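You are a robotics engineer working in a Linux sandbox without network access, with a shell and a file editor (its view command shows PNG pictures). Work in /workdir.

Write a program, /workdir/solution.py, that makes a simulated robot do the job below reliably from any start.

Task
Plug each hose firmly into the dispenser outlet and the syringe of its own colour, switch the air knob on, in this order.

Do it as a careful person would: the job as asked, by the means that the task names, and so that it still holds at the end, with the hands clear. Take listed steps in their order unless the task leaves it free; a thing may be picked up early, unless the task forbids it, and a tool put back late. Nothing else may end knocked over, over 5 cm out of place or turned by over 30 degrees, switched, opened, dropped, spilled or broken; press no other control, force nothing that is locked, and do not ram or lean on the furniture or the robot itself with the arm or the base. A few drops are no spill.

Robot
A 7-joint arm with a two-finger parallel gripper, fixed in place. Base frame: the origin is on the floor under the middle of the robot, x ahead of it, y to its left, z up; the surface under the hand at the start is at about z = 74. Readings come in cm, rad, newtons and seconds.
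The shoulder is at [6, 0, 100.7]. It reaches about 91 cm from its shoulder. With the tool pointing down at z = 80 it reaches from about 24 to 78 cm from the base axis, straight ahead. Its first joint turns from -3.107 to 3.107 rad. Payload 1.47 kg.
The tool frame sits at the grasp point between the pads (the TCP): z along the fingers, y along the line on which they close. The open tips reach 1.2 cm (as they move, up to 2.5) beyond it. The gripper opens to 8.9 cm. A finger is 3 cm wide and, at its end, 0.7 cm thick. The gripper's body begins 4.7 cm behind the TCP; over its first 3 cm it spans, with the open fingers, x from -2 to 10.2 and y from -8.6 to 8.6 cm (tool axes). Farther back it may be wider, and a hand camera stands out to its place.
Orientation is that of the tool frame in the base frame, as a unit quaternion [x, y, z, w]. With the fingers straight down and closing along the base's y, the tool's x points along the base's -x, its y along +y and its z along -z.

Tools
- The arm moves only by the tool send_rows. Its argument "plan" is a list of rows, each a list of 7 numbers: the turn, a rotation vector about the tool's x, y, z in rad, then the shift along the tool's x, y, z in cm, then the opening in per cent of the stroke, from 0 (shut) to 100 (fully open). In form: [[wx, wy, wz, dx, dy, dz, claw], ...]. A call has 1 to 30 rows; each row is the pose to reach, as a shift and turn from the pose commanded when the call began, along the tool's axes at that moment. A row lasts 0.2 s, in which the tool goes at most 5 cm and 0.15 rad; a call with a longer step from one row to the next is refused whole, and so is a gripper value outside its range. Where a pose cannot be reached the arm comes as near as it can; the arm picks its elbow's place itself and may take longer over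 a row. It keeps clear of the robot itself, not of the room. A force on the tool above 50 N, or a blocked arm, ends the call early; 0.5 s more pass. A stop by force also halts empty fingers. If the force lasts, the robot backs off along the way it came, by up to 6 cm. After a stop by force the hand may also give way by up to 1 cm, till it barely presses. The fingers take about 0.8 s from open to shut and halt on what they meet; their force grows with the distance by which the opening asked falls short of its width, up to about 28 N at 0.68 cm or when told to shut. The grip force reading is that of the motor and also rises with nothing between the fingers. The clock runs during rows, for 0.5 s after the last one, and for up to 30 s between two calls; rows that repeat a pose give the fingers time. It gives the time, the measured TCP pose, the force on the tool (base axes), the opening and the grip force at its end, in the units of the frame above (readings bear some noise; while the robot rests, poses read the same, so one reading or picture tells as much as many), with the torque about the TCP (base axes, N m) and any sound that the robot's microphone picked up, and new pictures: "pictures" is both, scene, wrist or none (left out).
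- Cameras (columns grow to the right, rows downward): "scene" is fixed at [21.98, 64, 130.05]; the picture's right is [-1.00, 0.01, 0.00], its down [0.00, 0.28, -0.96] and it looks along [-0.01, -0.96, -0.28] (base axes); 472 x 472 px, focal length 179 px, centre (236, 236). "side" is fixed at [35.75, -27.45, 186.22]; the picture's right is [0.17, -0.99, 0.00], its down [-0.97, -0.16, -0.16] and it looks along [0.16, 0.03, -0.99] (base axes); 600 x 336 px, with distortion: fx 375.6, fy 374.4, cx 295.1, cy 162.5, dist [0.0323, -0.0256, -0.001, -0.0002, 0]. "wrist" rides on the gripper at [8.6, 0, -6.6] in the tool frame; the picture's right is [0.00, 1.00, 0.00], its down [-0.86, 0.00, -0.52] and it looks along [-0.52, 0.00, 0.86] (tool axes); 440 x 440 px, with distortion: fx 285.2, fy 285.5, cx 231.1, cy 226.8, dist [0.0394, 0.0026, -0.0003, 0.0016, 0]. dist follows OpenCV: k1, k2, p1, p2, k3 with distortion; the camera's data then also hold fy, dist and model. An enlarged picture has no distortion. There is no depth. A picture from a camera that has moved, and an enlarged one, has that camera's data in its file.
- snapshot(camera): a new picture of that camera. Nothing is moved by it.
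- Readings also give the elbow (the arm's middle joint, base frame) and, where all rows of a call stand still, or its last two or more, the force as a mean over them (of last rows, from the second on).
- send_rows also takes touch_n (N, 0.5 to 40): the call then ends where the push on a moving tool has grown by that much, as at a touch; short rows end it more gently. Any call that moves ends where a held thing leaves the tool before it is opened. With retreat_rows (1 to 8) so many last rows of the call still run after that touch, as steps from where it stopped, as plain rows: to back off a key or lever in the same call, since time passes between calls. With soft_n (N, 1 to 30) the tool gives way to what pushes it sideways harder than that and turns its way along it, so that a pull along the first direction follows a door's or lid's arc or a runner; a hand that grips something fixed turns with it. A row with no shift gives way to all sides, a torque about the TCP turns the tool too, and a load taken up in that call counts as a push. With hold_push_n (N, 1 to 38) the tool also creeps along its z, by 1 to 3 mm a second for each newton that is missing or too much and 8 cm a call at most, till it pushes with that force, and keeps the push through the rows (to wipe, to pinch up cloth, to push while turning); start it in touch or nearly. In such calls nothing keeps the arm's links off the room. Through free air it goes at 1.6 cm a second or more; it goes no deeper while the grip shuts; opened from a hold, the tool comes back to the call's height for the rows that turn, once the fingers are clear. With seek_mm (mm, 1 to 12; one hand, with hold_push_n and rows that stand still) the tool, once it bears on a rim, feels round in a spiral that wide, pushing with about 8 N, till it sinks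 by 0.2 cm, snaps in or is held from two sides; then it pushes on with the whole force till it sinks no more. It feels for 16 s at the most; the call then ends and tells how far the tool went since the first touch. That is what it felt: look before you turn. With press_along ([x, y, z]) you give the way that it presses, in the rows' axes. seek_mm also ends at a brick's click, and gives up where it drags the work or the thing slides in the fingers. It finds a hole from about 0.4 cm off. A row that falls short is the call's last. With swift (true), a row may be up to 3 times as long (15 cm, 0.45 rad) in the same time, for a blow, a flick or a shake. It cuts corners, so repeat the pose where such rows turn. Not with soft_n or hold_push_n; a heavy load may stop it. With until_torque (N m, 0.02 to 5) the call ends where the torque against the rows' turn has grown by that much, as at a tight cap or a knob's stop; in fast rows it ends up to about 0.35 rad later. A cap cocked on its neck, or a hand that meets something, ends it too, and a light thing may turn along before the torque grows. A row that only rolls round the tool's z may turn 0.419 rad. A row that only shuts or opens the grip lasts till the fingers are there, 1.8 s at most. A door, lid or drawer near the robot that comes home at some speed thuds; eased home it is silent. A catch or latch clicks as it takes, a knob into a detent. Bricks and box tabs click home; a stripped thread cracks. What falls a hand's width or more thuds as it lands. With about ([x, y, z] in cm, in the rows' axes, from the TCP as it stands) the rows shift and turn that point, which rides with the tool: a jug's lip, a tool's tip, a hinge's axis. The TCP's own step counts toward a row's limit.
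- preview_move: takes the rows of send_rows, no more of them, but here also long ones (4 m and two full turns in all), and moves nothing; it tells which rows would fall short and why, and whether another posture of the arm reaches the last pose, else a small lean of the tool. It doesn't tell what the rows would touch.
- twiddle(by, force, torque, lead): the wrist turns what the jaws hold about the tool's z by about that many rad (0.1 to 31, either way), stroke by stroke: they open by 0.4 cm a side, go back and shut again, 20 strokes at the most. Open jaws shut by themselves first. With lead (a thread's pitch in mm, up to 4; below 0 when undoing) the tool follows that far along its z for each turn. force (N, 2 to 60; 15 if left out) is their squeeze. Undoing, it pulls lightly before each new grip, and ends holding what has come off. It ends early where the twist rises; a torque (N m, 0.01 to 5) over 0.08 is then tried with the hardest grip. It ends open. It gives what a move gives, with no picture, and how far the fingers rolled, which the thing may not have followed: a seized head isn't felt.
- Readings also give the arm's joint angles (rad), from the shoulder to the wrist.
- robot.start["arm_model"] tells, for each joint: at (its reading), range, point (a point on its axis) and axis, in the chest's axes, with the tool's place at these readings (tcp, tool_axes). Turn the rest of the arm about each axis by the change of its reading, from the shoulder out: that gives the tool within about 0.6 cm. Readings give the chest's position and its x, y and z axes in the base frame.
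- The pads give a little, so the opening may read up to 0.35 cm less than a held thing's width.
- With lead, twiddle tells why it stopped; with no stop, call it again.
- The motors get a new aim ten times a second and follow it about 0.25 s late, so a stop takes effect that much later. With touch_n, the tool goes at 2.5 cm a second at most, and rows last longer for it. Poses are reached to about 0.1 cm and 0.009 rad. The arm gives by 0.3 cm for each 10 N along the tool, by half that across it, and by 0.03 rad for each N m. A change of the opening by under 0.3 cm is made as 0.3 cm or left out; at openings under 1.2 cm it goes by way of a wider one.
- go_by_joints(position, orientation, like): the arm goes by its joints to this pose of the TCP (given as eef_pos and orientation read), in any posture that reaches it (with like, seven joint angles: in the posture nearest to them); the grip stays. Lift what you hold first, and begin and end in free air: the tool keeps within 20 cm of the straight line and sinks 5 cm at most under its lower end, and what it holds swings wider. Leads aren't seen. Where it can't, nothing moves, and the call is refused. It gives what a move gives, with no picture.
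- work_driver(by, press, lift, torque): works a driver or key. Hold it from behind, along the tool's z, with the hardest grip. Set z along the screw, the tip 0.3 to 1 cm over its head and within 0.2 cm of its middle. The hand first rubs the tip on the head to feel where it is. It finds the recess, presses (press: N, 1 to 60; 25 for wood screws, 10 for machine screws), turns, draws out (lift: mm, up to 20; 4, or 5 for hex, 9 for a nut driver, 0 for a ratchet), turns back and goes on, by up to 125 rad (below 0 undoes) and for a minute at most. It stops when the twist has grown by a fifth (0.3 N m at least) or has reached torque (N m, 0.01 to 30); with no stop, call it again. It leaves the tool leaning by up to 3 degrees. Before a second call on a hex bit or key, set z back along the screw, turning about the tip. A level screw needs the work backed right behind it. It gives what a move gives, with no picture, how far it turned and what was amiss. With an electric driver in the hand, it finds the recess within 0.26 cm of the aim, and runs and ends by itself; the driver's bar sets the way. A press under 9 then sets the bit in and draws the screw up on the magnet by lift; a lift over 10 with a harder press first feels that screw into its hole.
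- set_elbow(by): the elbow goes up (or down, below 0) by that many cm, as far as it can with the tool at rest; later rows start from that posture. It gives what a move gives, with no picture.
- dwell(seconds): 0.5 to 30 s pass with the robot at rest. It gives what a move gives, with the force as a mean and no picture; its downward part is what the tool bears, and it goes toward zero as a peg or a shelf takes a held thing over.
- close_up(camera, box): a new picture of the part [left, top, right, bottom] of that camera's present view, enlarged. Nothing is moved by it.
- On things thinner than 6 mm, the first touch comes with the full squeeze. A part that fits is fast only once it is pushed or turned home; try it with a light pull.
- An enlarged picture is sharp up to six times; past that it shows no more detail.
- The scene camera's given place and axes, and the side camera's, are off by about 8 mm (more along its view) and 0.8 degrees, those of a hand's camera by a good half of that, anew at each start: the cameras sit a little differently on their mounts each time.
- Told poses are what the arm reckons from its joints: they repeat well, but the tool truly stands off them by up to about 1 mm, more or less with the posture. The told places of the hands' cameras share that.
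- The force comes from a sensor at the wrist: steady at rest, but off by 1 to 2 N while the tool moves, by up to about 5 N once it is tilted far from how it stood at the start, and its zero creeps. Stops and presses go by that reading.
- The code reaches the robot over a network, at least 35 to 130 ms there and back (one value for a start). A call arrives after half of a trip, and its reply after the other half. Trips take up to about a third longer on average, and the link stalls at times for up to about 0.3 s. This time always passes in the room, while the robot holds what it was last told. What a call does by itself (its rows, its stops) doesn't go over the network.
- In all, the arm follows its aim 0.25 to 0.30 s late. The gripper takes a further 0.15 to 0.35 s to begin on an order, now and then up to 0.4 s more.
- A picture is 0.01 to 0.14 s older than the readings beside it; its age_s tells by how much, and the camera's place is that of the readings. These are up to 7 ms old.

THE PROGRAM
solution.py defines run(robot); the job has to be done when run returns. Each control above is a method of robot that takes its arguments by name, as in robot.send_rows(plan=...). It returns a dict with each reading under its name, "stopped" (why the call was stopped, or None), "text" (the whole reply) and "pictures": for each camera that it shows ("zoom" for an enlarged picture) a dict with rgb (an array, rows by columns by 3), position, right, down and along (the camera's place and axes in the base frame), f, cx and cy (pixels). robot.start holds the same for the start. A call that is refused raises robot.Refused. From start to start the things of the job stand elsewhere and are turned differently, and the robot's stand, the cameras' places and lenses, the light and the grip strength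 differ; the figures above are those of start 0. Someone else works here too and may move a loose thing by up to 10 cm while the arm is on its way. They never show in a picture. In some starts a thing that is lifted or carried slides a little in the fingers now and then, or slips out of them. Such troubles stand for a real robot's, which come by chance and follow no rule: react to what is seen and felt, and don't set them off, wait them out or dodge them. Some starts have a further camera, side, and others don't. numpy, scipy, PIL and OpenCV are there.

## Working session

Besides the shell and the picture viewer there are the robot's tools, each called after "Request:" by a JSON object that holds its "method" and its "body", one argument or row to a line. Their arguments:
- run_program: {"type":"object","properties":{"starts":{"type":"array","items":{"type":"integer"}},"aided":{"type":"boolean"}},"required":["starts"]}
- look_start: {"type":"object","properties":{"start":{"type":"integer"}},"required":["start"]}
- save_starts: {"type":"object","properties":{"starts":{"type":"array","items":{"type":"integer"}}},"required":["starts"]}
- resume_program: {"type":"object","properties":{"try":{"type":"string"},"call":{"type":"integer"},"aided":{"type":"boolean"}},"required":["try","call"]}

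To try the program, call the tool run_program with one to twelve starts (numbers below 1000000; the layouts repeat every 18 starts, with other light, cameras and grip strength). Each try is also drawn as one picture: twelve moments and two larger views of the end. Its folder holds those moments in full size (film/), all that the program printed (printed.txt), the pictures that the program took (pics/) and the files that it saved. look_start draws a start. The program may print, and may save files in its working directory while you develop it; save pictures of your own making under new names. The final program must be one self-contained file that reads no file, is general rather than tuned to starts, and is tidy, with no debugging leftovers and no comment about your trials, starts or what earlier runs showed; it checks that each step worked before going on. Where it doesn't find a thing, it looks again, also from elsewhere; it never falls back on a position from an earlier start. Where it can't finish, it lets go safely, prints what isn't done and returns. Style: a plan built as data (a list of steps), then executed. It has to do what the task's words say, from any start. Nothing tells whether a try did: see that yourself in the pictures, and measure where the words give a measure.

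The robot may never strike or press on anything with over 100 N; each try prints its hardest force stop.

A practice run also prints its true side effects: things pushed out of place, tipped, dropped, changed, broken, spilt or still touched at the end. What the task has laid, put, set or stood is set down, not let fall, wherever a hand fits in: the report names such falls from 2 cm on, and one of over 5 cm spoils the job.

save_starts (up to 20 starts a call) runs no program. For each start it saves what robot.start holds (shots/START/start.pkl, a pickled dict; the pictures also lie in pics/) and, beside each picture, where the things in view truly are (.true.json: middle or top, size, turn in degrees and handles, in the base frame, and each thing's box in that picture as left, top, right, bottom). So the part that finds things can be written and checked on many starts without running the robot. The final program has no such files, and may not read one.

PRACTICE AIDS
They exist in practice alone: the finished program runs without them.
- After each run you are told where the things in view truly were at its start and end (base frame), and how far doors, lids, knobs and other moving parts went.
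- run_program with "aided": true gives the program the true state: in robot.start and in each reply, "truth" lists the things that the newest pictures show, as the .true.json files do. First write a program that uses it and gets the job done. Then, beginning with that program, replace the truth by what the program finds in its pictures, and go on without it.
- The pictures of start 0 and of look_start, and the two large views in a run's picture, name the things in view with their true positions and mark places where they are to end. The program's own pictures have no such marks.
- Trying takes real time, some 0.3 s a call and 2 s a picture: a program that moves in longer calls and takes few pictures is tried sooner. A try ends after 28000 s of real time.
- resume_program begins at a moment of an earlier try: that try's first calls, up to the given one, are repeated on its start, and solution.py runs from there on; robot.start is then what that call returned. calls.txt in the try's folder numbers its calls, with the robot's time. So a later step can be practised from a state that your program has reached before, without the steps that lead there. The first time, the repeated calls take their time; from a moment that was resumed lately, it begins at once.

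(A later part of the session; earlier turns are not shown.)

```bash
cd /workdir; sed -n 1,430p src/d_job.py
```

```text
# ---------------------------------------------------------------------------- the job

class Job:
    """The steps of the work. Each raises Failed unless it has seen or felt that it worked."""

    # Hand heading, hand pitch and distance of the views that measure the holes.
    OUTLET_VIEWS = [(140, -10, 30), (-140, -10, 30), (-170, -35, 23), (110, -5, 24), (-110, -5, 24),
                    (-165, -15, 26), (165, -15, 26)]
    SYRINGE_VIEWS = [(-170, -25, 20), (-90, 30, 24), (0, 31, 22), (0, 5, 30), (130, 0, 24),
                     (0, 55, 22), (-45, 55, 24), (-130, -15, 22), (30, 50, 24), (-170, -38, 28)]
    PLUG_VIEWS = {'outlet': [(0, 31, 24), (30, 38, 24), (-30, 38, 24)],
                  'syringe': [(-170, -38, 20), (-150, -38, 20), (-178, -30, 24)]}
    CANOPY_VIEWS = [(-80, 55, 36), (0, 5, 36), (40, 45, 38), (-30, 40, 42), (30, 31, 42)]
    # Camera places over the bench (x, y from the end's usual area, height) and hand pitches for finding plugs.
    SEARCH_VIEWS = [(-15, 0, 42, 31), (-6, -9, 38, 31), (-9, 14, 42, 31), (-22, 0, 36, 50), (-15, 0, 55, 31), (2, -5, 40, 15)]
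    # Aims across a socket, tried in turn while the pin lands on the rim.
    AIMS = [(0, 0), (0, 0), (0, 0.25), (0, -0.25), (0.25, 0), (-0.25, 0), (0, 0.45), (0, -0.45)]
    # The pushes on a plug as it is held and from behind.
    PUSHES = (5, 10, 14, 18, 22, 25, 28, 31, 33)
    PUSHES_BEHIND = (8, 15, 22, 27, 31, 35, 38, 41)
    # How far a pin that is in its hole advances at least, from one push to another.
    ENTRY = {(0, 14): 0.08, (0, 18): 0.17, (14, 25): 0.05}
    # Doubt in the pose of a held plug, along and about its axes.
    STEADY = np.array([0.3, 0.05, 0.002, 0.002, 0.002, 0.002])
    SLID = np.array([0.4, 0.05, 0.25, 0.1, 0.01, 0.01])
    SWUNG = np.array([0.4, 0.05, 0.25, 0.1, 0.1, 0.01])
    SEATED = np.array([0.4, 0.08, 0.08, 0.3, 0.04, 0.04])
    # How far back from the TCP the hand keeps off hanging hoses when it picks a plug up.
    FRONT_OF_HAND = 10.1
    # The widest gap under a plug that counts as home, and under one that has snapped in and will go no farther.
    FLUSH = 0.22
    LATCHED = 0.4

    def __init__(self, robot):
        self.arm = Arm(robot)
        self.eye = Eye(self.arm)
        self.bench = self.pilot = None
        self.overviews = []     # the wide views in which the station was found
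        self.held = None        # the pose of the plug in the fingers, in the tool frame
        self.match = 0.0        # how well that pose fitted the picture when the plug was taken
        self.taken_at = None    # where the hand took it
        self.tried = []         # the grips that the hand has set out for
        self.air_on = False

    # -- finding the station

    def overview(self, bearing):
        arm = self.arm
        spot = arm.chain.shoulder * [1, 1, 0] + 52 * towards(bearing) + TABLE * UP
        pose = self.eye.aimed(spot, 55, attitude(bearing, 40 * DEG))
        posture = arm.chain.posture(pose)
        if posture is None:
            raise Failed('the arm cannot look over the bench')
        if not arm.swing(pose, posture):
            arm.move(pose)
        return self.eye.look()

    def find_station(self):
        """Look round for the dispenser's knob and the three syringes."""
        arm, views = self.arm, []
        arm.move(arm.pose + max(0.0, TABLE + 44 - arm.pose.p[2]) * UP)
        bearing = arm.chain.bearing(arm.pose.p)
        for turn in (0, 35, -35, 70, -60):
            views.append(self.overview(bearing + turn * DEG))
            self.eye.balance(views[-1])
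            knobs = find_knobs(views[-1])
            if knobs:
                bearing = arm.chain.bearing(views[-1].on_level(knobs[0][0], TABLE + 11))
                break
        views = views[-1:]
        for turn in (-12, -30, 6, 24, -45):
            views.append(self.overview(bearing + turn * DEG))
            if len(views) == 2:
                self.eye.balance(views[-1])
            knobs = triangulate([(view, knob) for view in views for knob, _ in find_knobs(view)])
            holes = {colour: [hole for hole in self.holes_in(views, colour) if knobs and hole[2] > knobs[0][2] - 2]
                     for colour in COLOURS}
            syringes = row_of_three(holes)
            note('station', turn, knobs[:1], syringes)  # DEV
            if syringes:
                self.bench = Bench(knobs[0], syringes, arm.chain.shoulder)
                self.pilot, self.overviews = Pilot(arm, self.bench), views
                return
        raise Failed('the dispenser and the syringes were not found')

    @staticmethod
    def holes_in(views, colour):
        return triangulate([(view, pixel) for view in views for pixel in find_holes(view, colour)[:6]])

    def view_from(self, points, heading, pitch, distance, margin=3.0):
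        """A picture of points from that side, or None where the arm cannot get there."""
        pose = self.eye.aimed(np.reshape(points, (-1, 3)).mean(0), distance, self.bench.attitude(heading * DEG, pitch * DEG), above=0.15)
        if not (self.pilot.admits(pose, self.arm.width, 2.0) and self.pilot.reaches(pose, self.arm.width)):
            note('   no view', heading, pitch, distance)  # DEV
            return None
        self.pilot.go(pose)
        return self.eye.look(points, margin)

    def views_of(self, points, places, most=6):
        return list(itertools.islice(filter(None, (self.view_from(points, *place) for place in places)), most))

    def measure_holes(self):
        """Find the outlets, then fit the six holes and the camera's mount to views from all sides."""
        bench = self.bench
        panel = bench.frame([[bench.front, y, TABLE + 4.5] for y in (-10, 6)])
        views = self.views_of(panel, self.OUTLET_VIEWS)
        outlets = row_of_three({colour: [hole for hole in self.holes_in(views, colour)
                                         if hole[2] < bench.knob[2] and np.linalg.norm(hole - bench.knob) < 20]
                                for colour in COLOURS})
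        if outlets is None:
            raise Failed('the outlets were not found')
        bench.sockets += [Socket('outlet', colour, hole) for colour, hole in outlets.items()]
        views += self.views_of([socket.hole for socket in bench.of('syringe')], self.SYRINGE_VIEWS) + self.overviews
        found = {(view, colour): find_holes(view, colour) for view in views for colour in COLOURS}
        holes = np.array([socket.hole for socket in bench.sockets])
        for tolerance in (2.0, 0.2):
            sightings = []
            for view, (index, socket) in itertools.product(views, enumerate(bench.sockets)):
                facing = unit(holes[index] - view.camera.p) @ bench.way_in(socket)
                near = [pixel for pixel in found[view, socket.colour]
                        if np.linalg.norm(pixel - view.project(holes[index])) < tolerance * view.scale(holes[index])]
                sightings += [(view, index, pixel) for pixel in near[:1] if facing > 0.3]
            counts = np.bincount([index for _, index, _ in sightings], minlength=len(holes))
            if counts.min() < 2:
                raise Failed('not every hole could be measured')
            self.eye.mount, holes = adjust(sightings, holes)
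            note('adjust', counts, self.eye.mount[:3], self.eye.mount[3:] / DEG)  # DEV
        for socket, hole in zip(bench.sockets, holes):
            socket.hole = hole
        bench.settle()
        self.measure_knob()
        note('holes', bench.heading / DEG, bench.knob, '\n', bench.frame.local(holes).T)  # DEV
        pickle.dump((self.eye.mount, self.eye.gain, bench.knob, [(s.kind, s.colour, s.hole) for s in bench.sockets]), open('cal.pkl', 'wb'))  # DEV

    def measure_knob(self):
        """Place the knob's top exactly, from two sides."""
        sightings = []
        for place in ((0, 18, 22), (0, 44, 22), (50, 20, 24), (-50, 20, 24)):
            view = self.view_from(self.bench.knob, *place, margin=5.0)
            sightings += [(view, knob) for knob, _ in find_knobs(view)[:1]] if view else []
            found = triangulate(sightings)
            if found:
                self.bench.knob = found[0]
                self.bench.settle()
                return
        raise Failed('the knob could not be measured')

    # -- finding and freeing plugs

    def look_down(self, x, y, height, pitch=31):
        """A picture of the table from that place over the bench, or None where the arm cannot get there."""
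        for back in (0, 5, 10):
            axes = self.bench.attitude(0, (pitch + back) * DEG)
            pose = Pose(self.bench.frame([x - back, y, TABLE + height]) - axes @ self.eye.seat.p, axes)
            if self.pilot.admits(pose, STROKE, 2.0):
                self.pilot.go(pose)
                self.arm.open_to(STROKE)
                return self.bench.hide(self.eye.look())
        return None

    def locate(self, socket):
        """The loose plug that belongs into socket (None where none lies in sight), and a view of the table there."""
        bench, partner = self.bench, self.bench.partner(socket)
        own, other = [np.mean([bench.frame.local(s.hole)[1] for s in bench.of(kind)]) for kind in (socket.kind, partner.kind)]
        side, sights = np.sign(own - other), []
        for view in filter(None, (self.look_down(x, own + (8 - y) * side, *rest) for x, y, *rest in self.SEARCH_VIEWS)):
            plugs = find_plugs(view, socket.colour)
            plug = max(plugs, key=lambda plug: side * bench.frame.local(plug.p)[1], default=None)
            if plug and (partner.plugged or len(plugs) > 1 or side * (bench.frame.local(plug.p)[1] - (own + other) / 2) > 0):
                return plug, view
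            sights.append((plug, view))
        if not sights:
            raise Failed('the arm cannot look at the table')
        return max(sights, key=lambda sight: (sight[0] is not None, sight[1].mask(socket.colour).sum()))

    def survey(self, socket):
        """Find where the hoses of the other syringes hang."""
        bench = self.bench
        colours = [other.colour for other in bench.of('syringe') if other.plugged and other.colour != socket.colour]
        area = np.array([other.hole for other in bench.sockets]) * [1, 1, 0] + (TABLE + 9) * UP - 9 * bench.frame.R[:, 0]
        views = self.views_of(area, [(*place, 30.0) for place in self.CANOPY_VIEWS], 3) if colours else []
        self.pilot.canopy = Canopy(bench, views, colours)
        if colours: cv2.imwrite(f'canopy_{int(self.arm.clock):04d}.png', cv2.resize(np.uint8(np.clip(self.pilot.canopy.top[::-1, ::-1] - TABLE, 0, 25) * 10), None, fx=4, fy=4, interpolation=0))  # DEV

    def approach(self, grip, margin=0.25, depth=30.0):
        """The pose from which the hand can come down to grip, or None.

        It keeps that margin to the dispenser and the rack and, back to that depth, off the hanging hoses.
        """
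        bench, pilot, pose, width = self.bench, self.pilot, grip.pose(), grip.opening
        if (bench.gap(pose(hand_points(width)), bench.boxes()) < margin or pilot.snags([pose], width, depth)
                or not pilot.admits(pose, width, 0.25)):
            return None
        for hover in (self.hover(pose), pose + bench.frame.R @ [-4, 0, 10], pose + bench.frame.R @ [-8, 0, 9]):
            route = [pose, pose + 3 * UP, hover]
            if not pilot.snags(route, width, depth) and pilot.passable(route, width, 0.5) and pilot.reaches(hover, width):
                return hover
        return None

    def is_free(self, grip, tangle):
        """Whether grip takes nothing else with it, and has not come to nothing twice already."""
        return sum(grip.resembles(other) for other in self.tried) < 2 and tangle.spares(grip)

    def ready(self, socket, plug, pitch, margin=0.25):
        """Whether the hand has room to take a plug that lies so, and to lift it towards socket."""
        aloft = socket.hole * [1, 1, 0] + self.pilot.HIGH * UP - 10 * self.bench.frame.R[:, 0]
        return (not self.pilot.canopy.covers(np.linspace(plug.p + 4 * UP, aloft, 40))
                and self.approach(plug_grip(plug, STYLES[socket.kind], pitch), margin, self.FRONT_OF_HAND) is not None)

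    def pitch_for(self, socket, plug, view):
        """The best pitch at which to take plug to socket as it lies, or None."""
        style, tangle = STYLES[socket.kind], Tangle(view, socket.colour, plug)
        if tilt_of(plug) < -4 * DEG:
            return None
        return next((pitch for pitch in style.pick_pitches
                     if self.is_free(plug_grip(plug, style, pitch), tangle) and self.ready(socket, plug, pitch)), None)

    @staticmethod
    def hover(pose):
        return pose + 11 * unit(0.3 * UP - pose.R[:, 2])

    def in_front(self, plug):
        """Whether the plug lies where its hose cannot run behind the syringes."""
        local, columns = self.bench.frame.local(plug.p), np.array(self.bench.columns)
        return local[0] < self.bench.front - 3.5 or local[1] > columns[:, 1, 1].max() + 6

    def unthread(self, rank):
        """Bring the plug for a syringe out in front of the rack."""
        self.free(self.bench.ranked('syringe')[rank], to_take=False)

    def free(self, socket, to_take=True):
        """Shift the plug for socket until it lies in front and ready to be taken.

        Gives its pose, the pitch at which to take it and a close view of it.
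        """
        crossed = 0
        for attempt in range(16):
            self.survey(socket)
            plug, view = self.locate(socket)
            if plug: note(self.arm.clock, 'free', socket, self.bench.frame.local(plug.p), round(wrap(heading_of(plug.R[:, 0]) - self.bench.heading) / DEG), self.in_front(plug), to_take and [(self.is_free(plug_grip(plug, STYLES[socket.kind], p), Tangle(view, socket.colour, plug)), bool(self.ready(socket, plug, p))) for p in STYLES[socket.kind].pick_pitches])  # DEV
            try:
                if plug is None:
                    moved = self.draw_out(socket, view)
                elif not self.in_front(plug):
                    moved = self.shift(socket, plug, view) or self.shift_other_end(socket, plug)
                elif not to_take:
                    return None
                elif socket.kind == 'syringe' and crossed < 3 and self.uncross(socket, view):
                    moved, crossed = True, crossed + 1
                else:
                    close = self.bench.hide(self.eye.look(plug.p, margin=4.0))
                    plug = fit_resting([close], socket.colour, plug)
                    pitch = self.pitch_for(socket, plug, view)
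                    if pitch is not None:
                        return plug, pitch, close
                    covered = Tangle(view, socket.colour, plug).covers(plug)
                    remedies = (self.make_way, self.shift) if covered or attempt % 3 == 2 else (self.shift, self.make_way)
                    moved = any(remedy(socket, plug, view) for remedy in remedies) or self.shift_other_end(socket, plug)
                if not moved:
                    raise Failed(f'the {socket.colour} hose cannot be reached')
            except Mishap:
                note('   mishap', repr(__import__('sys').exc_info()[1]))  # DEV
                self.let_go()
        raise Failed(f'the {socket.colour} plug could not be laid free')

    def neighbours(self, socket, view):
        """The other empty sockets of that kind, each with a plug of its colour that lies in view."""
        return [(other, plug) for other in self.bench.of(socket.kind) if other is not socket and not other.plugged
                for plug in find_plugs(view, other.colour)]

    def make_way(self, socket, plug, view):
        """Shift a plug nearby whose hose lies against the one for socket."""
        around = plug([[x, y, -0.4] for x in np.arange(-2.5, 2.6, 0.2) for y in np.arange(-2.2, 2.3, 0.2)])
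        return any(self.shift(other, near, view) for other, near in self.neighbours(socket, view)
                   if np.linalg.norm(near.p - plug.p) < 12 and view.sample(view.mask(other.colour), around).mean() > 0.03)

    def uncross(self, socket, view):
        """Bring a plug to the front whose hose lies over the one for socket, and would be wound round it."""
        bench = self.bench
        hose = bench.frame.local(view.on_level(np.argwhere(view.mask(socket.colour))[:, ::-1], TABLE + HOSE / 2))
        for other, plug in self.neighbours(socket, view):
            local = bench.frame.local(plug.p)
            gaps = np.linalg.norm(hose - local, axis=1)
            if gaps.min() > 14 or hose[gaps.argmin(), 0] > local[0] + 1:
                continue
            if (self.ends_on_top(view, plug, other.colour, socket.colour)
                    and self.shift(other, plug, view, behind=hose[gaps < gaps.min() + 10, 0].min() - 5)):
                return True
        return False

    def ends_on_top(self, view, plug, colour, other):
        """Whether the hose of plug lies over the other one where the two cross nearest to plug."""
        meetings, seen = find_meetings(view, colour, other), []
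        for point in sorted(meetings, key=lambda point: np.linalg.norm(point - plug.p)):
            if any(np.linalg.norm(point - middle) < 4 for middle in seen):
                continue
            seen.append(point)
            close = self.bench.hide(self.eye.look(point, margin=9.0))
            over, under = [[np.linalg.norm(crossing - plug.p) for crossing in find_crossings(close, *pair)]
                           for pair in ((other, colour), (colour, other))]
            note('   crossings', colour, other, self.bench.frame.local(plug.p), self.bench.frame.local(point), np.array(over), np.array(under))  # DEV
            if over or under:
                return min(over, default=np.inf) < min(under, default=np.inf)
        return False

    def grips_on_hose(self, socket, view, end):
        partner = self.bench.partner(socket)
        return hose_grips([(point, heading) for point, heading in find_hose(view, socket.colour)
                           if not (partner.plugged and np.linalg.norm(point - partner.hole) < 13)], end)

    def shift(self, socket, plug, view, behind=np.inf):
        """Draw plug onto open table, about as far out as behind. False where there is no way to."""
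        tangle = Tangle(view, socket.colour, plug)

        def goals(grip):
            if np.linalg.norm(grip.spot - plug.p) < 7:
                return self.resting_places(socket, plug, grip, tangle, behind)
            return self.pulls(plug.p, grip) if np.isinf(behind) else []

        return self.drag(spare_grips(plug) + self.grips_on_hose(socket, view, plug.p), goals, tangle)

    def shift_other_end(self, socket, plug):
        """Pull plug along by the far end of its hose."""
        partner = self.bench.partner(socket)
        end, view = (None, None) if partner.plugged else self.locate(partner)
        if end is None:
            return False
        grips = spare_grips(end) + self.grips_on_hose(socket, view, end.p)
        grips.sort(key=lambda grip: np.linalg.norm(grip.spot - plug.p) // 6)
        return self.drag(grips, lambda grip: self.pulls(plug.p, grip), Tangle(view, socket.colour, end))

    def draw_out(self, socket, view):
        """Pull at a hose whose plug is hidden or does not lie on the table."""
        unseen = lying(socket.hole, 0.0)
        note('   draw out', socket)  # DEV
        return self.drag(self.grips_on_hose(socket, view, unseen.p), lambda grip: self.pulls(unseen.p, grip), Tangle(view, socket.colour, unseen))

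    def drag(self, grips, goals, tangle):
        """Take the first of grips that serves, and lay what it holds at one of its goals."""
        arm = self.arm
        for grip in grips:
            hover = self.approach(grip) if self.is_free(grip, tangle) else None
            if hover is None:
                continue
            start = grip.pose()  # DEV
            for route in filter(None, (self.drag_route(grip, goal) for goal in itertools.islice(goals(grip), 8))):
                note('   shift', self.bench.frame.local(grip.spot), round(wrap(grip.heading - self.bench.heading) / DEG), round(grip.pitch / DEG), grip.thickness, grip.height, self.bench.frame.local(route[-1].p) - self.bench.frame.local(start.p), len(route))  # DEV
                self.tried.append(grip)
                arm.open_to(grip.opening)
                self.pilot.go(hover)
                self.take(grip)
                arm.move(*route[1:-1], pace=1.0, touch_n=9)
                arm.slide(route[-1] + 0.1 * UP, pace=0.5, touch_n=3)
                self.let_go()
                return True
        return False

    def drag_route(self, grip, goal):
        """A free way for the hand from grip to goal, or None."""
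        bench, start = self.bench, grip.pose()
        depth = bench.frame.local(grip.spot)[0] - bench.front
        out = start + 0.7 * UP - max(0.0, depth + 6) * bench.frame.R[:, 0]
        detours = [[start + bench.frame.R @ [-depth - far, side, 4]] for far in (14, 18, 22) for side in (0, 6)]
        if self.pilot.admits(goal, grip.opening, 0.5):
            for detour in [[]] + detours * bool(self.pilot.canopy.top.any()):
                route = [start, start + 0.7 * UP, out, out + 2 * UP, *detour, goal + 3 * UP, goal]
                if not self.pilot.snags(route, grip.opening) and self.pilot.passable(route[:-1], grip.opening, 0.5):
                    return route
        return None

    def pulls(self, end, grip):
        """Where the hand may stop when it pulls the distant end of a hose along."""
        bench = self.bench
        away = bench.frame.R.T @ unit(grip.spot - end)
        for depth, pull in itertools.product((16, 13), (11, 6, 0) if self.pilot.canopy.top.any() else (4, 0)):
            shift = np.array([min(bench.front - depth - bench.frame.local(grip.spot)[0], 0), pull * away[1], 0])
            if np.linalg.norm(shift) > 3:
                yield grip.pose() + bench.frame.R @ shift

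    def resting_places(self, socket, plug, grip, tangle, behind):
        """Where the hand may end when it shifts a plug with that grip, the best place first."""
        bench, style, partner = self.bench, STYLES[socket.kind], self.bench.partner(socket)
        spot, by_hose, places = bench.frame.local(grip.spot), grip.thickness == HOSE, []
        turn = 0.0 if by_hose else np.clip(wrap(bench.heading + style.rest_heading - heading_of(plug.R[:, 0])), -1.0, 1.0)
        patch = np.array([[x, y, -0.5] for x in np.arange(-3, 3.1, 0.25) for y in np.arange(-3.2, 3.3, 0.25)])
        lane = bench.frame.local(socket.hole)[1] - 6 if socket.kind == 'syringe' and partner.plugged else np.inf
        for x, y in itertools.product(bench.front - np.arange(7, 23, 1.5), np.arange(min(0, lane - spot[1]) - 7.5, 8, 1.5)):
            shift = bench.frame.R @ [x - spot[0], y, 0]
            motion = Pose(grip.spot + shift, spin(turn * UP)) * Pose(-grip.spot, np.eye(3))
            laid = motion * plug
            local = bench.frame.local(laid.p)
            taut = partner.plugged and np.linalg.norm(laid.p - partner.hole) > max(42, np.linalg.norm(plug.p - partner.hole))
            if np.linalg.norm(shift) > 2.5 and not taut and local[0] < min(bench.front - 6.5, behind + 3.5):
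                crowding = 300 * tangle.share(tangle.others, laid(patch)) + 5 * tangle.fouling(plug, laid)
                pushing = max(0.0, -shift @ plug.R[:, 0]) / 4 + (max(0.0, shift @ plug.R[:, 0]) if by_hose else 0.0)
                misplaced = 8 * max(0.0, local[0] - behind) + max(0.0, local[1] - lane)
                places.append((crowding + 0.3 * np.linalg.norm(shift) + pushing + misplaced, motion))
        motions = [motion for _, motion in sorted(places, key=lambda pair: pair[0])[:100]]
        if socket.kind == 'syringe' and not partner.plugged:
            yield from (motion * grip.pose() for motion in motions if self.pilot.admits(motion * grip.pose(), grip.opening, 1.2))
        for pitch, trailing in [(pitch, True) for pitch in style.pick_pitches] + [(style.pick_pitches[0], False)]:
            for motion in motions:
                laid = motion * plug
                sprung = lying(laid.p, heading_of(laid.p - plug([-14, 0, 0])), tilt_of(plug))
                if (not trailing or self.ready(socket, sprung, pitch, 0.6)) and self.ready(socket, laid, pitch, 1.2):
                    yield motion * grip.pose()

    # -- taking and leaving

    def take(self, grip):
        """From the hover over a grip: come down, shut the fingers and check what they hold."""
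        arm, pose = self.arm, grip.pose()
        arm.open_to(grip.opening)
        arm.move(pose + 3 * UP)
        arm.slide(pose - (grip.thickness == HOSE) * 0.15 * UP, pace=0.45, touch_n=3)
        note('   down', arm.pose.p - pose.p, arm.force)  # DEV
        if arm.pose.p[2] > pose.p[2] + 0.35:
            self.tried.append(grip)
            raise Mishap('the fingers came down on something')
        if arm.stopped:
            arm.nudge(0.04 * UP)
        arm.open_to(0)
        self.taken_at = arm.pose
        note('   width', arm.width)  # DEV
        if not grip.thickness - 0.35 < arm.width < grip.thickness + 0.45:
            raise Mishap('the fingers did not get a clean hold')

    def let_go(self):
```

```bash
cd /workdir; sed -n 430,860p src/d_job.py
```

```text
    def let_go(self):
        """Open the fingers and lift them clear."""
        self.held = self.taken_at = None
        self.arm.open_to(3.2)
        self.arm.slide(self.arm.pose + 3 * UP, pace=1.0)

    def pick(self, socket):
        """Take the plug for socket off the table."""
        plug, pitch, close = self.free(socket)
        style = STYLES[socket.kind]
        grip = plug_grip(plug, style, pitch)
        hover = self.approach(grip, depth=self.FRONT_OF_HAND)
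        self.tried.append(grip)
        if not self.pilot.reaches(hover, self.arm.width):
            self.arm.open_to(grip.opening)
        self.pilot.go(hover)
        view = self.bench.hide(self.eye.look(plug.p, margin=6.0))
        near = [pose for pose in find_plugs(view, socket.colour) if np.linalg.norm(pose.p - plug.p) < 2.5]
        if not near:
            raise Mishap('the plug is no longer where it was')
        note('   relook', near[0].p - plug.p, near[0].R[:, 0] @ plug.R[:, 0], [(t['centre'], t['yaw']) for t in self.eye.truth or [] if t['name'] == socket.colour + ' hose plug'], near[0].p, heading_of(near[0].R[:, 0]) / DEG - 90)  # DEV
        plug = fit_resting([close, view], socket.colour, near[0])
        grip = plug_grip(plug, style, pitch)
        narrow = replace(grip, opening=grip.opening - 0.3)
        if not (Tangle(view, socket.colour, plug).spares(narrow) and self.approach(narrow, depth=0.0)):
            self.tried += 2 * [plug_grip(plug, style, other) for other in style.pick_pitches]
            raise Mishap('the plug does not lie free')
        self.take(grip)
        self.held = self.between_pads(self.arm.pose.inverse() * plug)
        self.held, self.match = self.fit_held(self.view_of_hand(socket.colour), socket.colour, self.held, self.STEADY)
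        if self.match < 0.92:
            raise Mishap('the plug does not sit as it should')

    def put_back(self):
        """Lay a held plug down where it was taken, and free the hand."""
        arm = self.arm
        try:
            if self.held is not None and arm.width > 0.2:
                if np.linalg.norm(arm.pose.p - self.taken_at.p) > 4:
                    self.carry(self.taken_at + 3 * UP)
                arm.slide(self.taken_at, pace=0.5, touch_n=3)
        except Mishap:
            note('   put back:', repr(__import__('sys').exc_info()[1]))  # DEV
            self.lower()
        self.let_go()

    def lower(self):
        """Take the hand back from the sockets and down until it meets something."""
        arm, bench = self.arm, self.bench
        back = max(0.0, bench.frame.local(arm.pose.p)[0] - bench.front + 12)
        arm.slide(arm.pose + UP, arm.pose + UP - back * bench.frame.R[:, 0], pace=1.0, touch_n=12)
        lowest = arm.pose(hand_points(round(arm.width, 1)))[:, 2].min()
        arm.slide(arm.pose - (lowest - TABLE - 0.5) * UP, pace=0.5, touch_n=4)

    def ways(self, low, high):
        """Ways for a held plug from low over the table to high before a socket, the plainest first."""
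        bench, ways = self.bench, []
        turning = self.arm.chain.line(low, high, 100, 0.05)
        for back, rise in itertools.product((6, 10, 3), (3, 7)):
            before = high + bench.frame.R @ [-back, 0, rise if high.p[2] < TABLE + 12 else rise - 3]
            ways.append((abs(back - 6) + rise, [before]))
            for share, x, y, z in itertools.product((0.15, 0.5, 0.85), (-8, -4, 0, 4), (0, 5, 10), (-3, 2)):
                middle = Pose((low.p + before.p) / 2 + bench.frame.R @ [x, y, z], turning[int(share * len(turning))].R)
                ways.append((abs(back - 6) + rise + 3 + abs(x) + y + 6 * abs(share - 0.5), [middle, before]))
        return [[low, *way, high] for _, way in sorted(ways, key=lambda pair: pair[0])]

    def carry(self, goal):
        """Bring the held plug to goal, by a way in front of the dispenser and the rack."""
        arm = self.arm
        start = arm.pose + max(0.0, TABLE + 5.5 - arm.pose.p[2]) * UP
        if np.linalg.norm(goal.p - self.taken_at.p) < 4:
            routes = [way[::-1] for way in self.ways(goal, start)]
        else:
            routes = self.ways(start, goal)
        for margin, route in itertools.product((1.2, 0.5), routes):
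            if self.pilot.passable(route, arm.width, margin, self.held):
                note('   carry', routes.index(route), [self.bench.frame.local(p.p) for p in route])  # DEV
                return arm.move(*route, pace=2.0, turn=0.08)
        raise Mishap('there is no free way for the plug')

    @staticmethod
    def between_pads(held):
        """The nearest pose of a plug that two flat pads allow."""
        return Pose(held.p * [1, 0, 1], aligning(held.R[:, 0], unit(held.R[:, 0] * [1, 0, 1])) @ held.R)

    def view_of_hand(self, colour):
        """A picture of the held plug, with the fingers blanked out."""
        view = self.eye.look((self.arm.pose * self.held)(np.vstack([PLUG_BODY, PLUG_PIN])), margin=0.9)
        width = self.arm.width
        finger = corners((-1.6, width / 2 - 0.1, -3), (1.6, 2.5, reach_of_fingers(width)))
        for side in (1, -1):
            view.hidden |= view.outline(self.eye.hand_in(view)(finger * [1, side, 1]))
        view.hidden |= view.image.max(2) < 25
        view.fill_glare(colour, 1.2 * view.scale(self.arm.pose(self.held.p)))
        return view

    def fit_held(self, view, colour, guess, spread):
        hand = self.eye.hand_in(view)
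        pose, match = fit_plug(view, colour, hand * guess, spread)
        change = (hand * self.held).inverse() * pose  # DEV
        note('   inspect', change.p, spin_of(change.R) / DEG, round(match, 3), self.arm.width, 'tip', change([TIP, 0, 0]) - [TIP, 0, 0])  # DEV
        pickle.dump((view.image.astype(np.float16), view.focal, view.centre, view.camera.p, view.camera.R, (hand * self.held).p, (hand * self.held).R, pose.p, pose.R, colour, self.arm.width, hand.p, hand.R), open(f'hand_{int(self.arm.clock):04d}.pkl', 'wb'))  # DEV
        return self.between_pads(hand.inverse() * pose), match

    def inspect(self, colour):
        """How the plug sits in the fingers now: as it was taken, or as it is seen to have slid."""
        if self.arm.width < 1.3:
            raise Mishap('the plug has slipped out')
        view = self.view_of_hand(colour)
        held, match = self.fit_held(view, colour, self.held, self.STEADY)
        if np.linalg.norm(held.p - self.held.p) < 0.07 and match > self.match - 0.025:
            return self.held
        rolls = (0.0,) if self.arm.width > 1.64 else (0.5, 0.25, -0.25)
        guess = held
        for spread, pitches in ((self.SLID, (0,)), (self.SWUNG, (0, -0.2, 0.2))):
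            fits = [self.fit_held(view, colour, guess.varied(np.array([0, 0, 0, roll, pitch, 0])), spread)
                    for roll in rolls for pitch in pitches]
            held, match = max(fits, key=lambda fit: fit[1])
            if match > self.match - 0.015:
                break
        strayed = np.linalg.norm(held([TIP, 0, 0]) - self.held([TIP, 0, 0]))
        if match < 0.93 or abs(self.held.local(held.p)[2]) > 0.6 or strayed > 0.75:
            raise Mishap('the plug has slid too far in the fingers')
        return held

    # -- plugging in

    def lined_up(self, socket, held, gap, aim=(0, 0)):
        """The hand's pose that has the pin in line with socket, that far before it."""
        style, way = STYLES[socket.kind], self.bench.way_in(socket)
        axes = self.bench.attitude(style.heading, style.pitch)
        axes = aligning(axes @ held.R[:, 0], way) @ axes
        target = socket.hole - gap * way + self.bench.seated(socket).R @ [0, *aim]
        return Pose(target - axes @ held([TIP, 0, 0]), axes)

    def bear(self, way, force, tip, start, zero, yielding):
        """One step towards pushing tip with that force along way, with the hand turned as at start.

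        Across way, the hand either yields to what it feels or keeps to the line that it started on.
        """
        arm = self.arm
        lacking, lever, drift = -force * way - (arm.force - zero), arm.pose.R @ tip, np.zeros(3)
        if not yielding:
            lacking, drift = (lacking @ way) * way, np.cross(way, np.cross(arm.pose(tip) - start(tip), way))
        give = -arm.chain.compliance(arm.joints) @ np.r_[lacking, np.cross(lever / 100, lacking)]
        righting = 0.6 * spin_of(start.R @ arm.pose.R.T)
        arm.nudge(100 * give[:3] - np.cross(righting, lever) - drift, give[3:] + righting)
        note('     ', force, self.bench.frame.R.T @ (arm.force - zero), self.bench.frame.R.T @ (arm.pose(tip) - self.dbg), arm.width)  # DEV
        return arm.pose(tip)

    def rock(self, way, reach):
        """Go to and fro across way, which frees a pin that is cocked in its hole."""
        arm = self.arm
        across = reach * unit(np.cross(way, arm.pose.R[:, 1]))
        arm.send([arm.pose + np.sin(phase) * across for phase in np.linspace(0, 2 * np.pi, 13)[1:]] + [arm.pose] * 2)

    def blocked(self, depths):
        """Whether the depths reached under each push tell of a pin that stands on the rim."""
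        return any(depths[high] - depths[low] < least for (low, high), least in self.ENTRY.items() if high in depths)

    def push(self, way, tip, forces, travel, entering):
        """Feel forward, then push harder step by step.

        Gives 'home' once the plug has snapped in and holds a light pull, 'rim' where the pin finds no
        hole and 'stiff' where the fingers slip or the forces run out. It ends with no load on the hand.
        """
        arm, outcome = self.arm, 'stiff'
        arm.nudge()
        zero, start, aimed = arm.force, arm.pose, arm.pose(tip)
        arm.sounds = ''
        for _ in range(7):
            if (zero - arm.force) @ way > 1.8:
                break
            arm.nudge(0.17 * way)
        else:
            return 'rim'
        touch, depths = arm.pose(tip), {0: 0.0}
        note('      touch', self.bench.frame.R.T @ (arm.force - zero), self.bench.frame.R.T @ (touch - self.dbg))  # DEV
        for force in forces:
            point = self.bear(way, force, tip, start, zero, yielding=entering)
            if not entering and force > 28 and 'snap' not in arm.sounds and not arm.stopped:
                self.rock(way, 0.35 if force < 33 else 0.6)
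                note('      rocked', self.bench.frame.R.T @ (arm.force - zero), self.bench.frame.R.T @ (arm.pose(tip) - self.dbg), arm.width)  # DEV
            depths[force], astray = (point - touch) @ way, np.linalg.norm(np.cross(point - aimed, way))
            if force == 10:
                aimed = point
            if 'snap' in arm.sounds:
                outcome = 'home'
            elif entering and (self.blocked(depths) or astray > (0.45 if force <= 10 else 0.36) or arm.width < 1.3):
                outcome = 'rim'
            if outcome != 'stiff' or depths[force] > travel or astray > 0.7 or arm.stopped:
                break
        seating = [min(force + 4, forces[-1])] if outcome == 'home' and arm.width > 0.5 else []
        for force in (*seating, 4, 0):
            self.bear(way, force, tip, start, zero, yielding=entering or force < 10)
        if 'snap' not in arm.sounds:
            return outcome
        for force in (-4, 0):
            self.bear(way, force, tip, start, zero, yielding=True)
        return 'stiff' if 'pop' in arm.sounds else 'home'

    def insert(self, socket):
        """Push the held plug into socket and let go of it."""
        arm, way = self.arm, self.bench.way_in(socket)
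        self.dbg = socket.hole  # DEV
        self.carry(self.lined_up(socket, self.held, 2.5))
        for aim in self.AIMS:
            held = self.inspect(socket.colour)
            pose = self.lined_up(socket, held, 0.3, aim)
            if not self.pilot.admits(pose + 0.8 * way, arm.width, 0.0):
                raise Mishap('the hand has no room at the socket')
            arm.move(pose - 0.8 * way, pose, pace=0.8, turn=0.05)
            arm.nudge(pose.p - arm.pose.p)
            firm = np.linalg.norm(held.p - self.held.p) < 0.3
            outcome = self.push(way, held([TIP, 0, 0]), self.PUSHES if firm else self.PUSHES[:4], 0.65, entering=True)
            note(arm.clock, 'insert', socket, aim, outcome)  # DEV
            if outcome != 'rim':
                break
            arm.move(arm.pose - 2.5 * way, pace=0.5)
        else:
            raise Mishap('the pin does not find the hole')
        self.held = self.taken_at = None
        socket.snapped, socket.presses = outcome == 'home', 0
        socket.state = 'home' if socket.snapped else 'started'
        arm.open_to(3.2)

    def push_from_behind(self, socket):
        """Take the ferrule of a plug that is part way in, and push on the plug's shoulder."""
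        arm, style, way = self.arm, STYLES[socket.kind], self.bench.way_in(socket)
        axes = self.bench.attitude(style.heading, style.shoulder_pitch)
        corner = axes @ [PAD, 0, reach_of_fingers(0.8)]
        past = unit(axes[:, 2] - (axes[:, 2] @ way) * way)
        beside = Pose(socket.hole - (BODY - 1.05) * way + 0.1 * past - corner, axes)
        if np.linalg.norm(beside.p - arm.pose.p) > 3:
            upright = Pose(beside.p, self.bench.attitude(style.heading, style.pitch))
            self.pilot.go(self.hover(upright))
            arm.open_to(3.2)
            arm.move(upright - 4 * upright.R[:, 2])
        arm.move(beside, pace=0.8, turn=0.06)
        for back in (1.8, 1.45):
            pose = beside - back * way
            arm.move(pose, pace=0.8)
            arm.nudge(pose.p - arm.pose.p)
            arm.open_to(0)
            note('   ferrule', arm.width)  # DEV
            if arm.width > 0.5:
                break
            arm.open_to(3.2)
        else:
            return
        self.dbg = socket.hole  # DEV
        outcome = self.push(way, arm.pose.local(socket.hole), self.PUSHES_BEHIND, 1.0, entering=False)
        note(arm.clock, 'behind', socket, outcome)  # DEV
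        arm.open_to(3.2)
        if outcome == 'home':
            socket.state, socket.snapped = 'home', True
        elif outcome == 'stiff':
            socket.presses += 1

    def withdraw(self, socket):
        """Back the open fingers away from the plug in socket."""
        style = STYLES[socket.kind]
        upright = Pose(self.arm.pose.p, self.bench.attitude(style.heading, style.pitch))
        self.arm.slide(upright - 4 * upright.R[:, 2], self.hover(upright), pace=1.5)

    def examine(self, socket):
        """Look at socket, and correct its state where the pictures show the plug standing off or absent.

        A plug that was not heard to snap in counts as home only if it is flush and was pressed with full force.
        """
        seated, gaps = self.bench.seated(socket), []
        for place in self.PLUG_VIEWS[socket.kind]:
            view = self.view_from(seated.p, *place)
            if view is None:
                continue
            view.hide_hose(socket.colour, seated.p)
            view.hidden |= view.outline(seated(corners((1.0, -2.0, -2.0), (4.0, 2.0, 2.0)))) | (view.image.max(2) < 25)
            fits = [fit_plug(view, socket.colour, seated.varied(np.array([-0.1, 0, 0, roll, 0, 0])), self.SEATED) for roll in (0, 0.5)]
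            pose, match = max(fits, key=lambda fit: fit[1])
            note('   gap', socket, seated.local(pose.p), round(match, 2))  # DEV
            pickle.dump((view.image.astype(np.float16), view.focal, view.centre, view.camera.p, view.camera.R, seated.p, seated.R, pose.p, pose.R, socket.colour, 0), open(f'gap_{int(self.arm.clock):04d}.pkl', 'wb'))  # DEV
            gap = -seated.local(pose.p)[0]
            if match > 0.7 and gap < PIN + 0.1:
                gaps.append(gap)
                if gap < self.FLUSH:
                    break
        if gaps:
            limit = self.LATCHED if socket.snapped and socket.presses > 1 else self.FLUSH
            socket.state = 'home' if min(gaps) < limit and (socket.snapped or socket.presses) else 'started'
        elif self.bare(socket):
            socket.state, socket.snapped, socket.presses = 'empty', False, 0

    def bare(self, socket):
        """Whether the hole of socket is to be seen."""
        for place in (self.OUTLET_VIEWS if socket.kind == 'outlet' else self.SYRINGE_VIEWS)[:3]:
            view = self.view_from(socket.hole, *place)
            for pixel in find_holes(view, socket.colour) if view else []:
                if np.linalg.norm(pixel - view.project(socket.hole)) < 0.3 * view.scale(socket.hole):
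                    return True
        return False

    def plug_in(self, kind, rank):
        """Bring a plug of its colour home in a socket."""
        socket, reason = self.bench.ranked(kind)[rank], 'it stays short of home'
        for _ in range(10):
            if socket.state == 'home':
                return
            try:
                if socket.state == 'empty':
                    self.pick(socket)
                    self.insert(socket)
                short = socket.state == 'started'
                if short:
                    self.push_from_behind(socket)
                self.withdraw(socket)
                if short:
                    self.examine(socket)
            except Mishap as mishap:
                note(self.arm.clock, 'MISHAP', mishap)  # DEV
                reason, was_there = str(mishap), np.linalg.norm(self.arm.pose.p - socket.hole) < 9
                self.put_back()
                if was_there or socket.plugged:
                    self.examine(socket)
        if socket.state != 'home':
            raise Failed(f'no plug is in the {socket}: {reason}')

    def check_plugs(self):
        """Look at all six plugs and put right those that are not home."""
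        for _ in range(3):
            for socket in self.bench.sockets:
                self.examine(socket)
            if all(socket.state == 'home' for socket in self.bench.sockets):
                return
            for kind, rank in itertools.product(STYLES, range(len(COLOURS))):
                self.plug_in(kind, rank)

    # -- the air

    def turn_left(self):
        """The clockwise turn that the white bar on the knob still lacks to point at ON."""
        knob = self.bench.knob
        for place in ((0, 31, 22), (30, 31, 26), (-30, 25, 26)):
            view = self.view_from(knob, *place)
            if view is None:
                continue
            top = view.outline([knob + 1.4 * towards(angle) for angle in np.arange(0, 6.3, 0.2)])
            light = view.image.min(2)
            bright = top & (light > (np.percentile(light[top], 99) + np.median(light[top])) / 2)
            bar = view.on_level(max(blobs(bright, 1), key=len, default=np.zeros((3, 2))), knob[2])
            _, extents, axes = np.linalg.svd(bar - bar.mean(0), full_matrices=False)
            if extents[0] > 2.5 * extents[1] and np.linalg.norm(bar.mean(0) - knob) > 0.3:
                heading = heading_of(axes[0] * np.sign(axes[0] @ (bar.mean(0) - knob)))
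                return wrap(heading - self.bench.heading - self.bench.ON)
        raise Failed('the bar on the knob is not to be seen')

    def switch_on(self):
        """Turn the knob clockwise until its bar points at ON."""
        arm, bench = self.arm, self.bench
        loose = [str(socket) for socket in bench.sockets if socket.state != 'home']
        if loose:
            raise Failed('the air stays off, for no plug is home in the ' + ', '.join(loose))
        left = self.turn_left()
        for _ in range(4):
            pose = Pose(bench.knob + (reach_of_fingers(3.0) - 1.0) * UP, bench.attitude(left / 2, 0))
            self.pilot.go(pose + 5 * UP)
            arm.open_to(5.0)
            arm.move(pose, pace=0.5, touch_n=4)
            arm.open_to(0)
            note('   knob width', arm.width, arm.force, left / DEG)  # DEV
            arm.slide(Pose(arm.pose.p, spin(-(left + 3 * DEG) * UP) @ arm.pose.R), turn=0.06, until_torque=1.0)
            note('   turned', arm.reply['ft_torque'], arm.force, arm.stopped)  # DEV
            arm.open_to(5.0)
            arm.move(arm.pose + 5 * UP, pace=1.5)
            left = self.turn_left()
            note('   left', left / DEG)  # DEV
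            if left < 4 * DEG:
                self.air_on = True
                return
        raise Failed('the knob does not reach ON')

    def stand_clear(self):
        self.pilot.go(self.pilot.hub() + 8 * UP)


# ---------------------------------------------------------------------------- the plan

@dataclass(frozen=True)
class Step:
    aim: str
    action: object
    arguments: tuple = ()
    vital: bool = False     # nothing after it can be done without it


def make_plan():
    ranks = list(enumerate(('first', 'second', 'third')))
    return [Step('find the dispenser and the syringes', Job.find_station, vital=True),
            Step('measure the holes and the knob', Job.measure_holes, vital=True),
            *[Step(f'bring the plug for the {name} syringe to the front', Job.unthread, (rank,)) for rank, name in ranks],
            *[Step(f'plug the {name} {kind}', Job.plug_in, (kind, rank)) for kind in STYLES for rank, name in ranks],
            Step('check all plugs', Job.check_plugs),
            Step('switch the air on', Job.switch_on),
            Step('take the hand clear', Job.stand_clear)]


def perform(job, step):
    """Do one step, again after a mishap. Gives None, or why it could not be done."""
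    for _ in range(3):
        try:
            return step.action(job, *step.arguments)
        except Failed as failure:
            note(job.arm.clock, 'FAILED', step.aim, failure)  # DEV
            reason = failure
        with suppress(Failed):
            job.put_back()
        if not isinstance(reason, Mishap):
            break
    return reason


def run(robot):
    job, plan, undone = Job(robot), make_plan(), []
    for index, step in enumerate(plan):
        reason = perform(job, step)
        if reason is not None:
            undone.append(f'{step.aim} ({reason})')
            if step.vital:
                undone += [later.aim for later in plan[index + 1:]]
                break
    if not job.air_on:
        print('Not done:', *undone, sep='\n  ')
```

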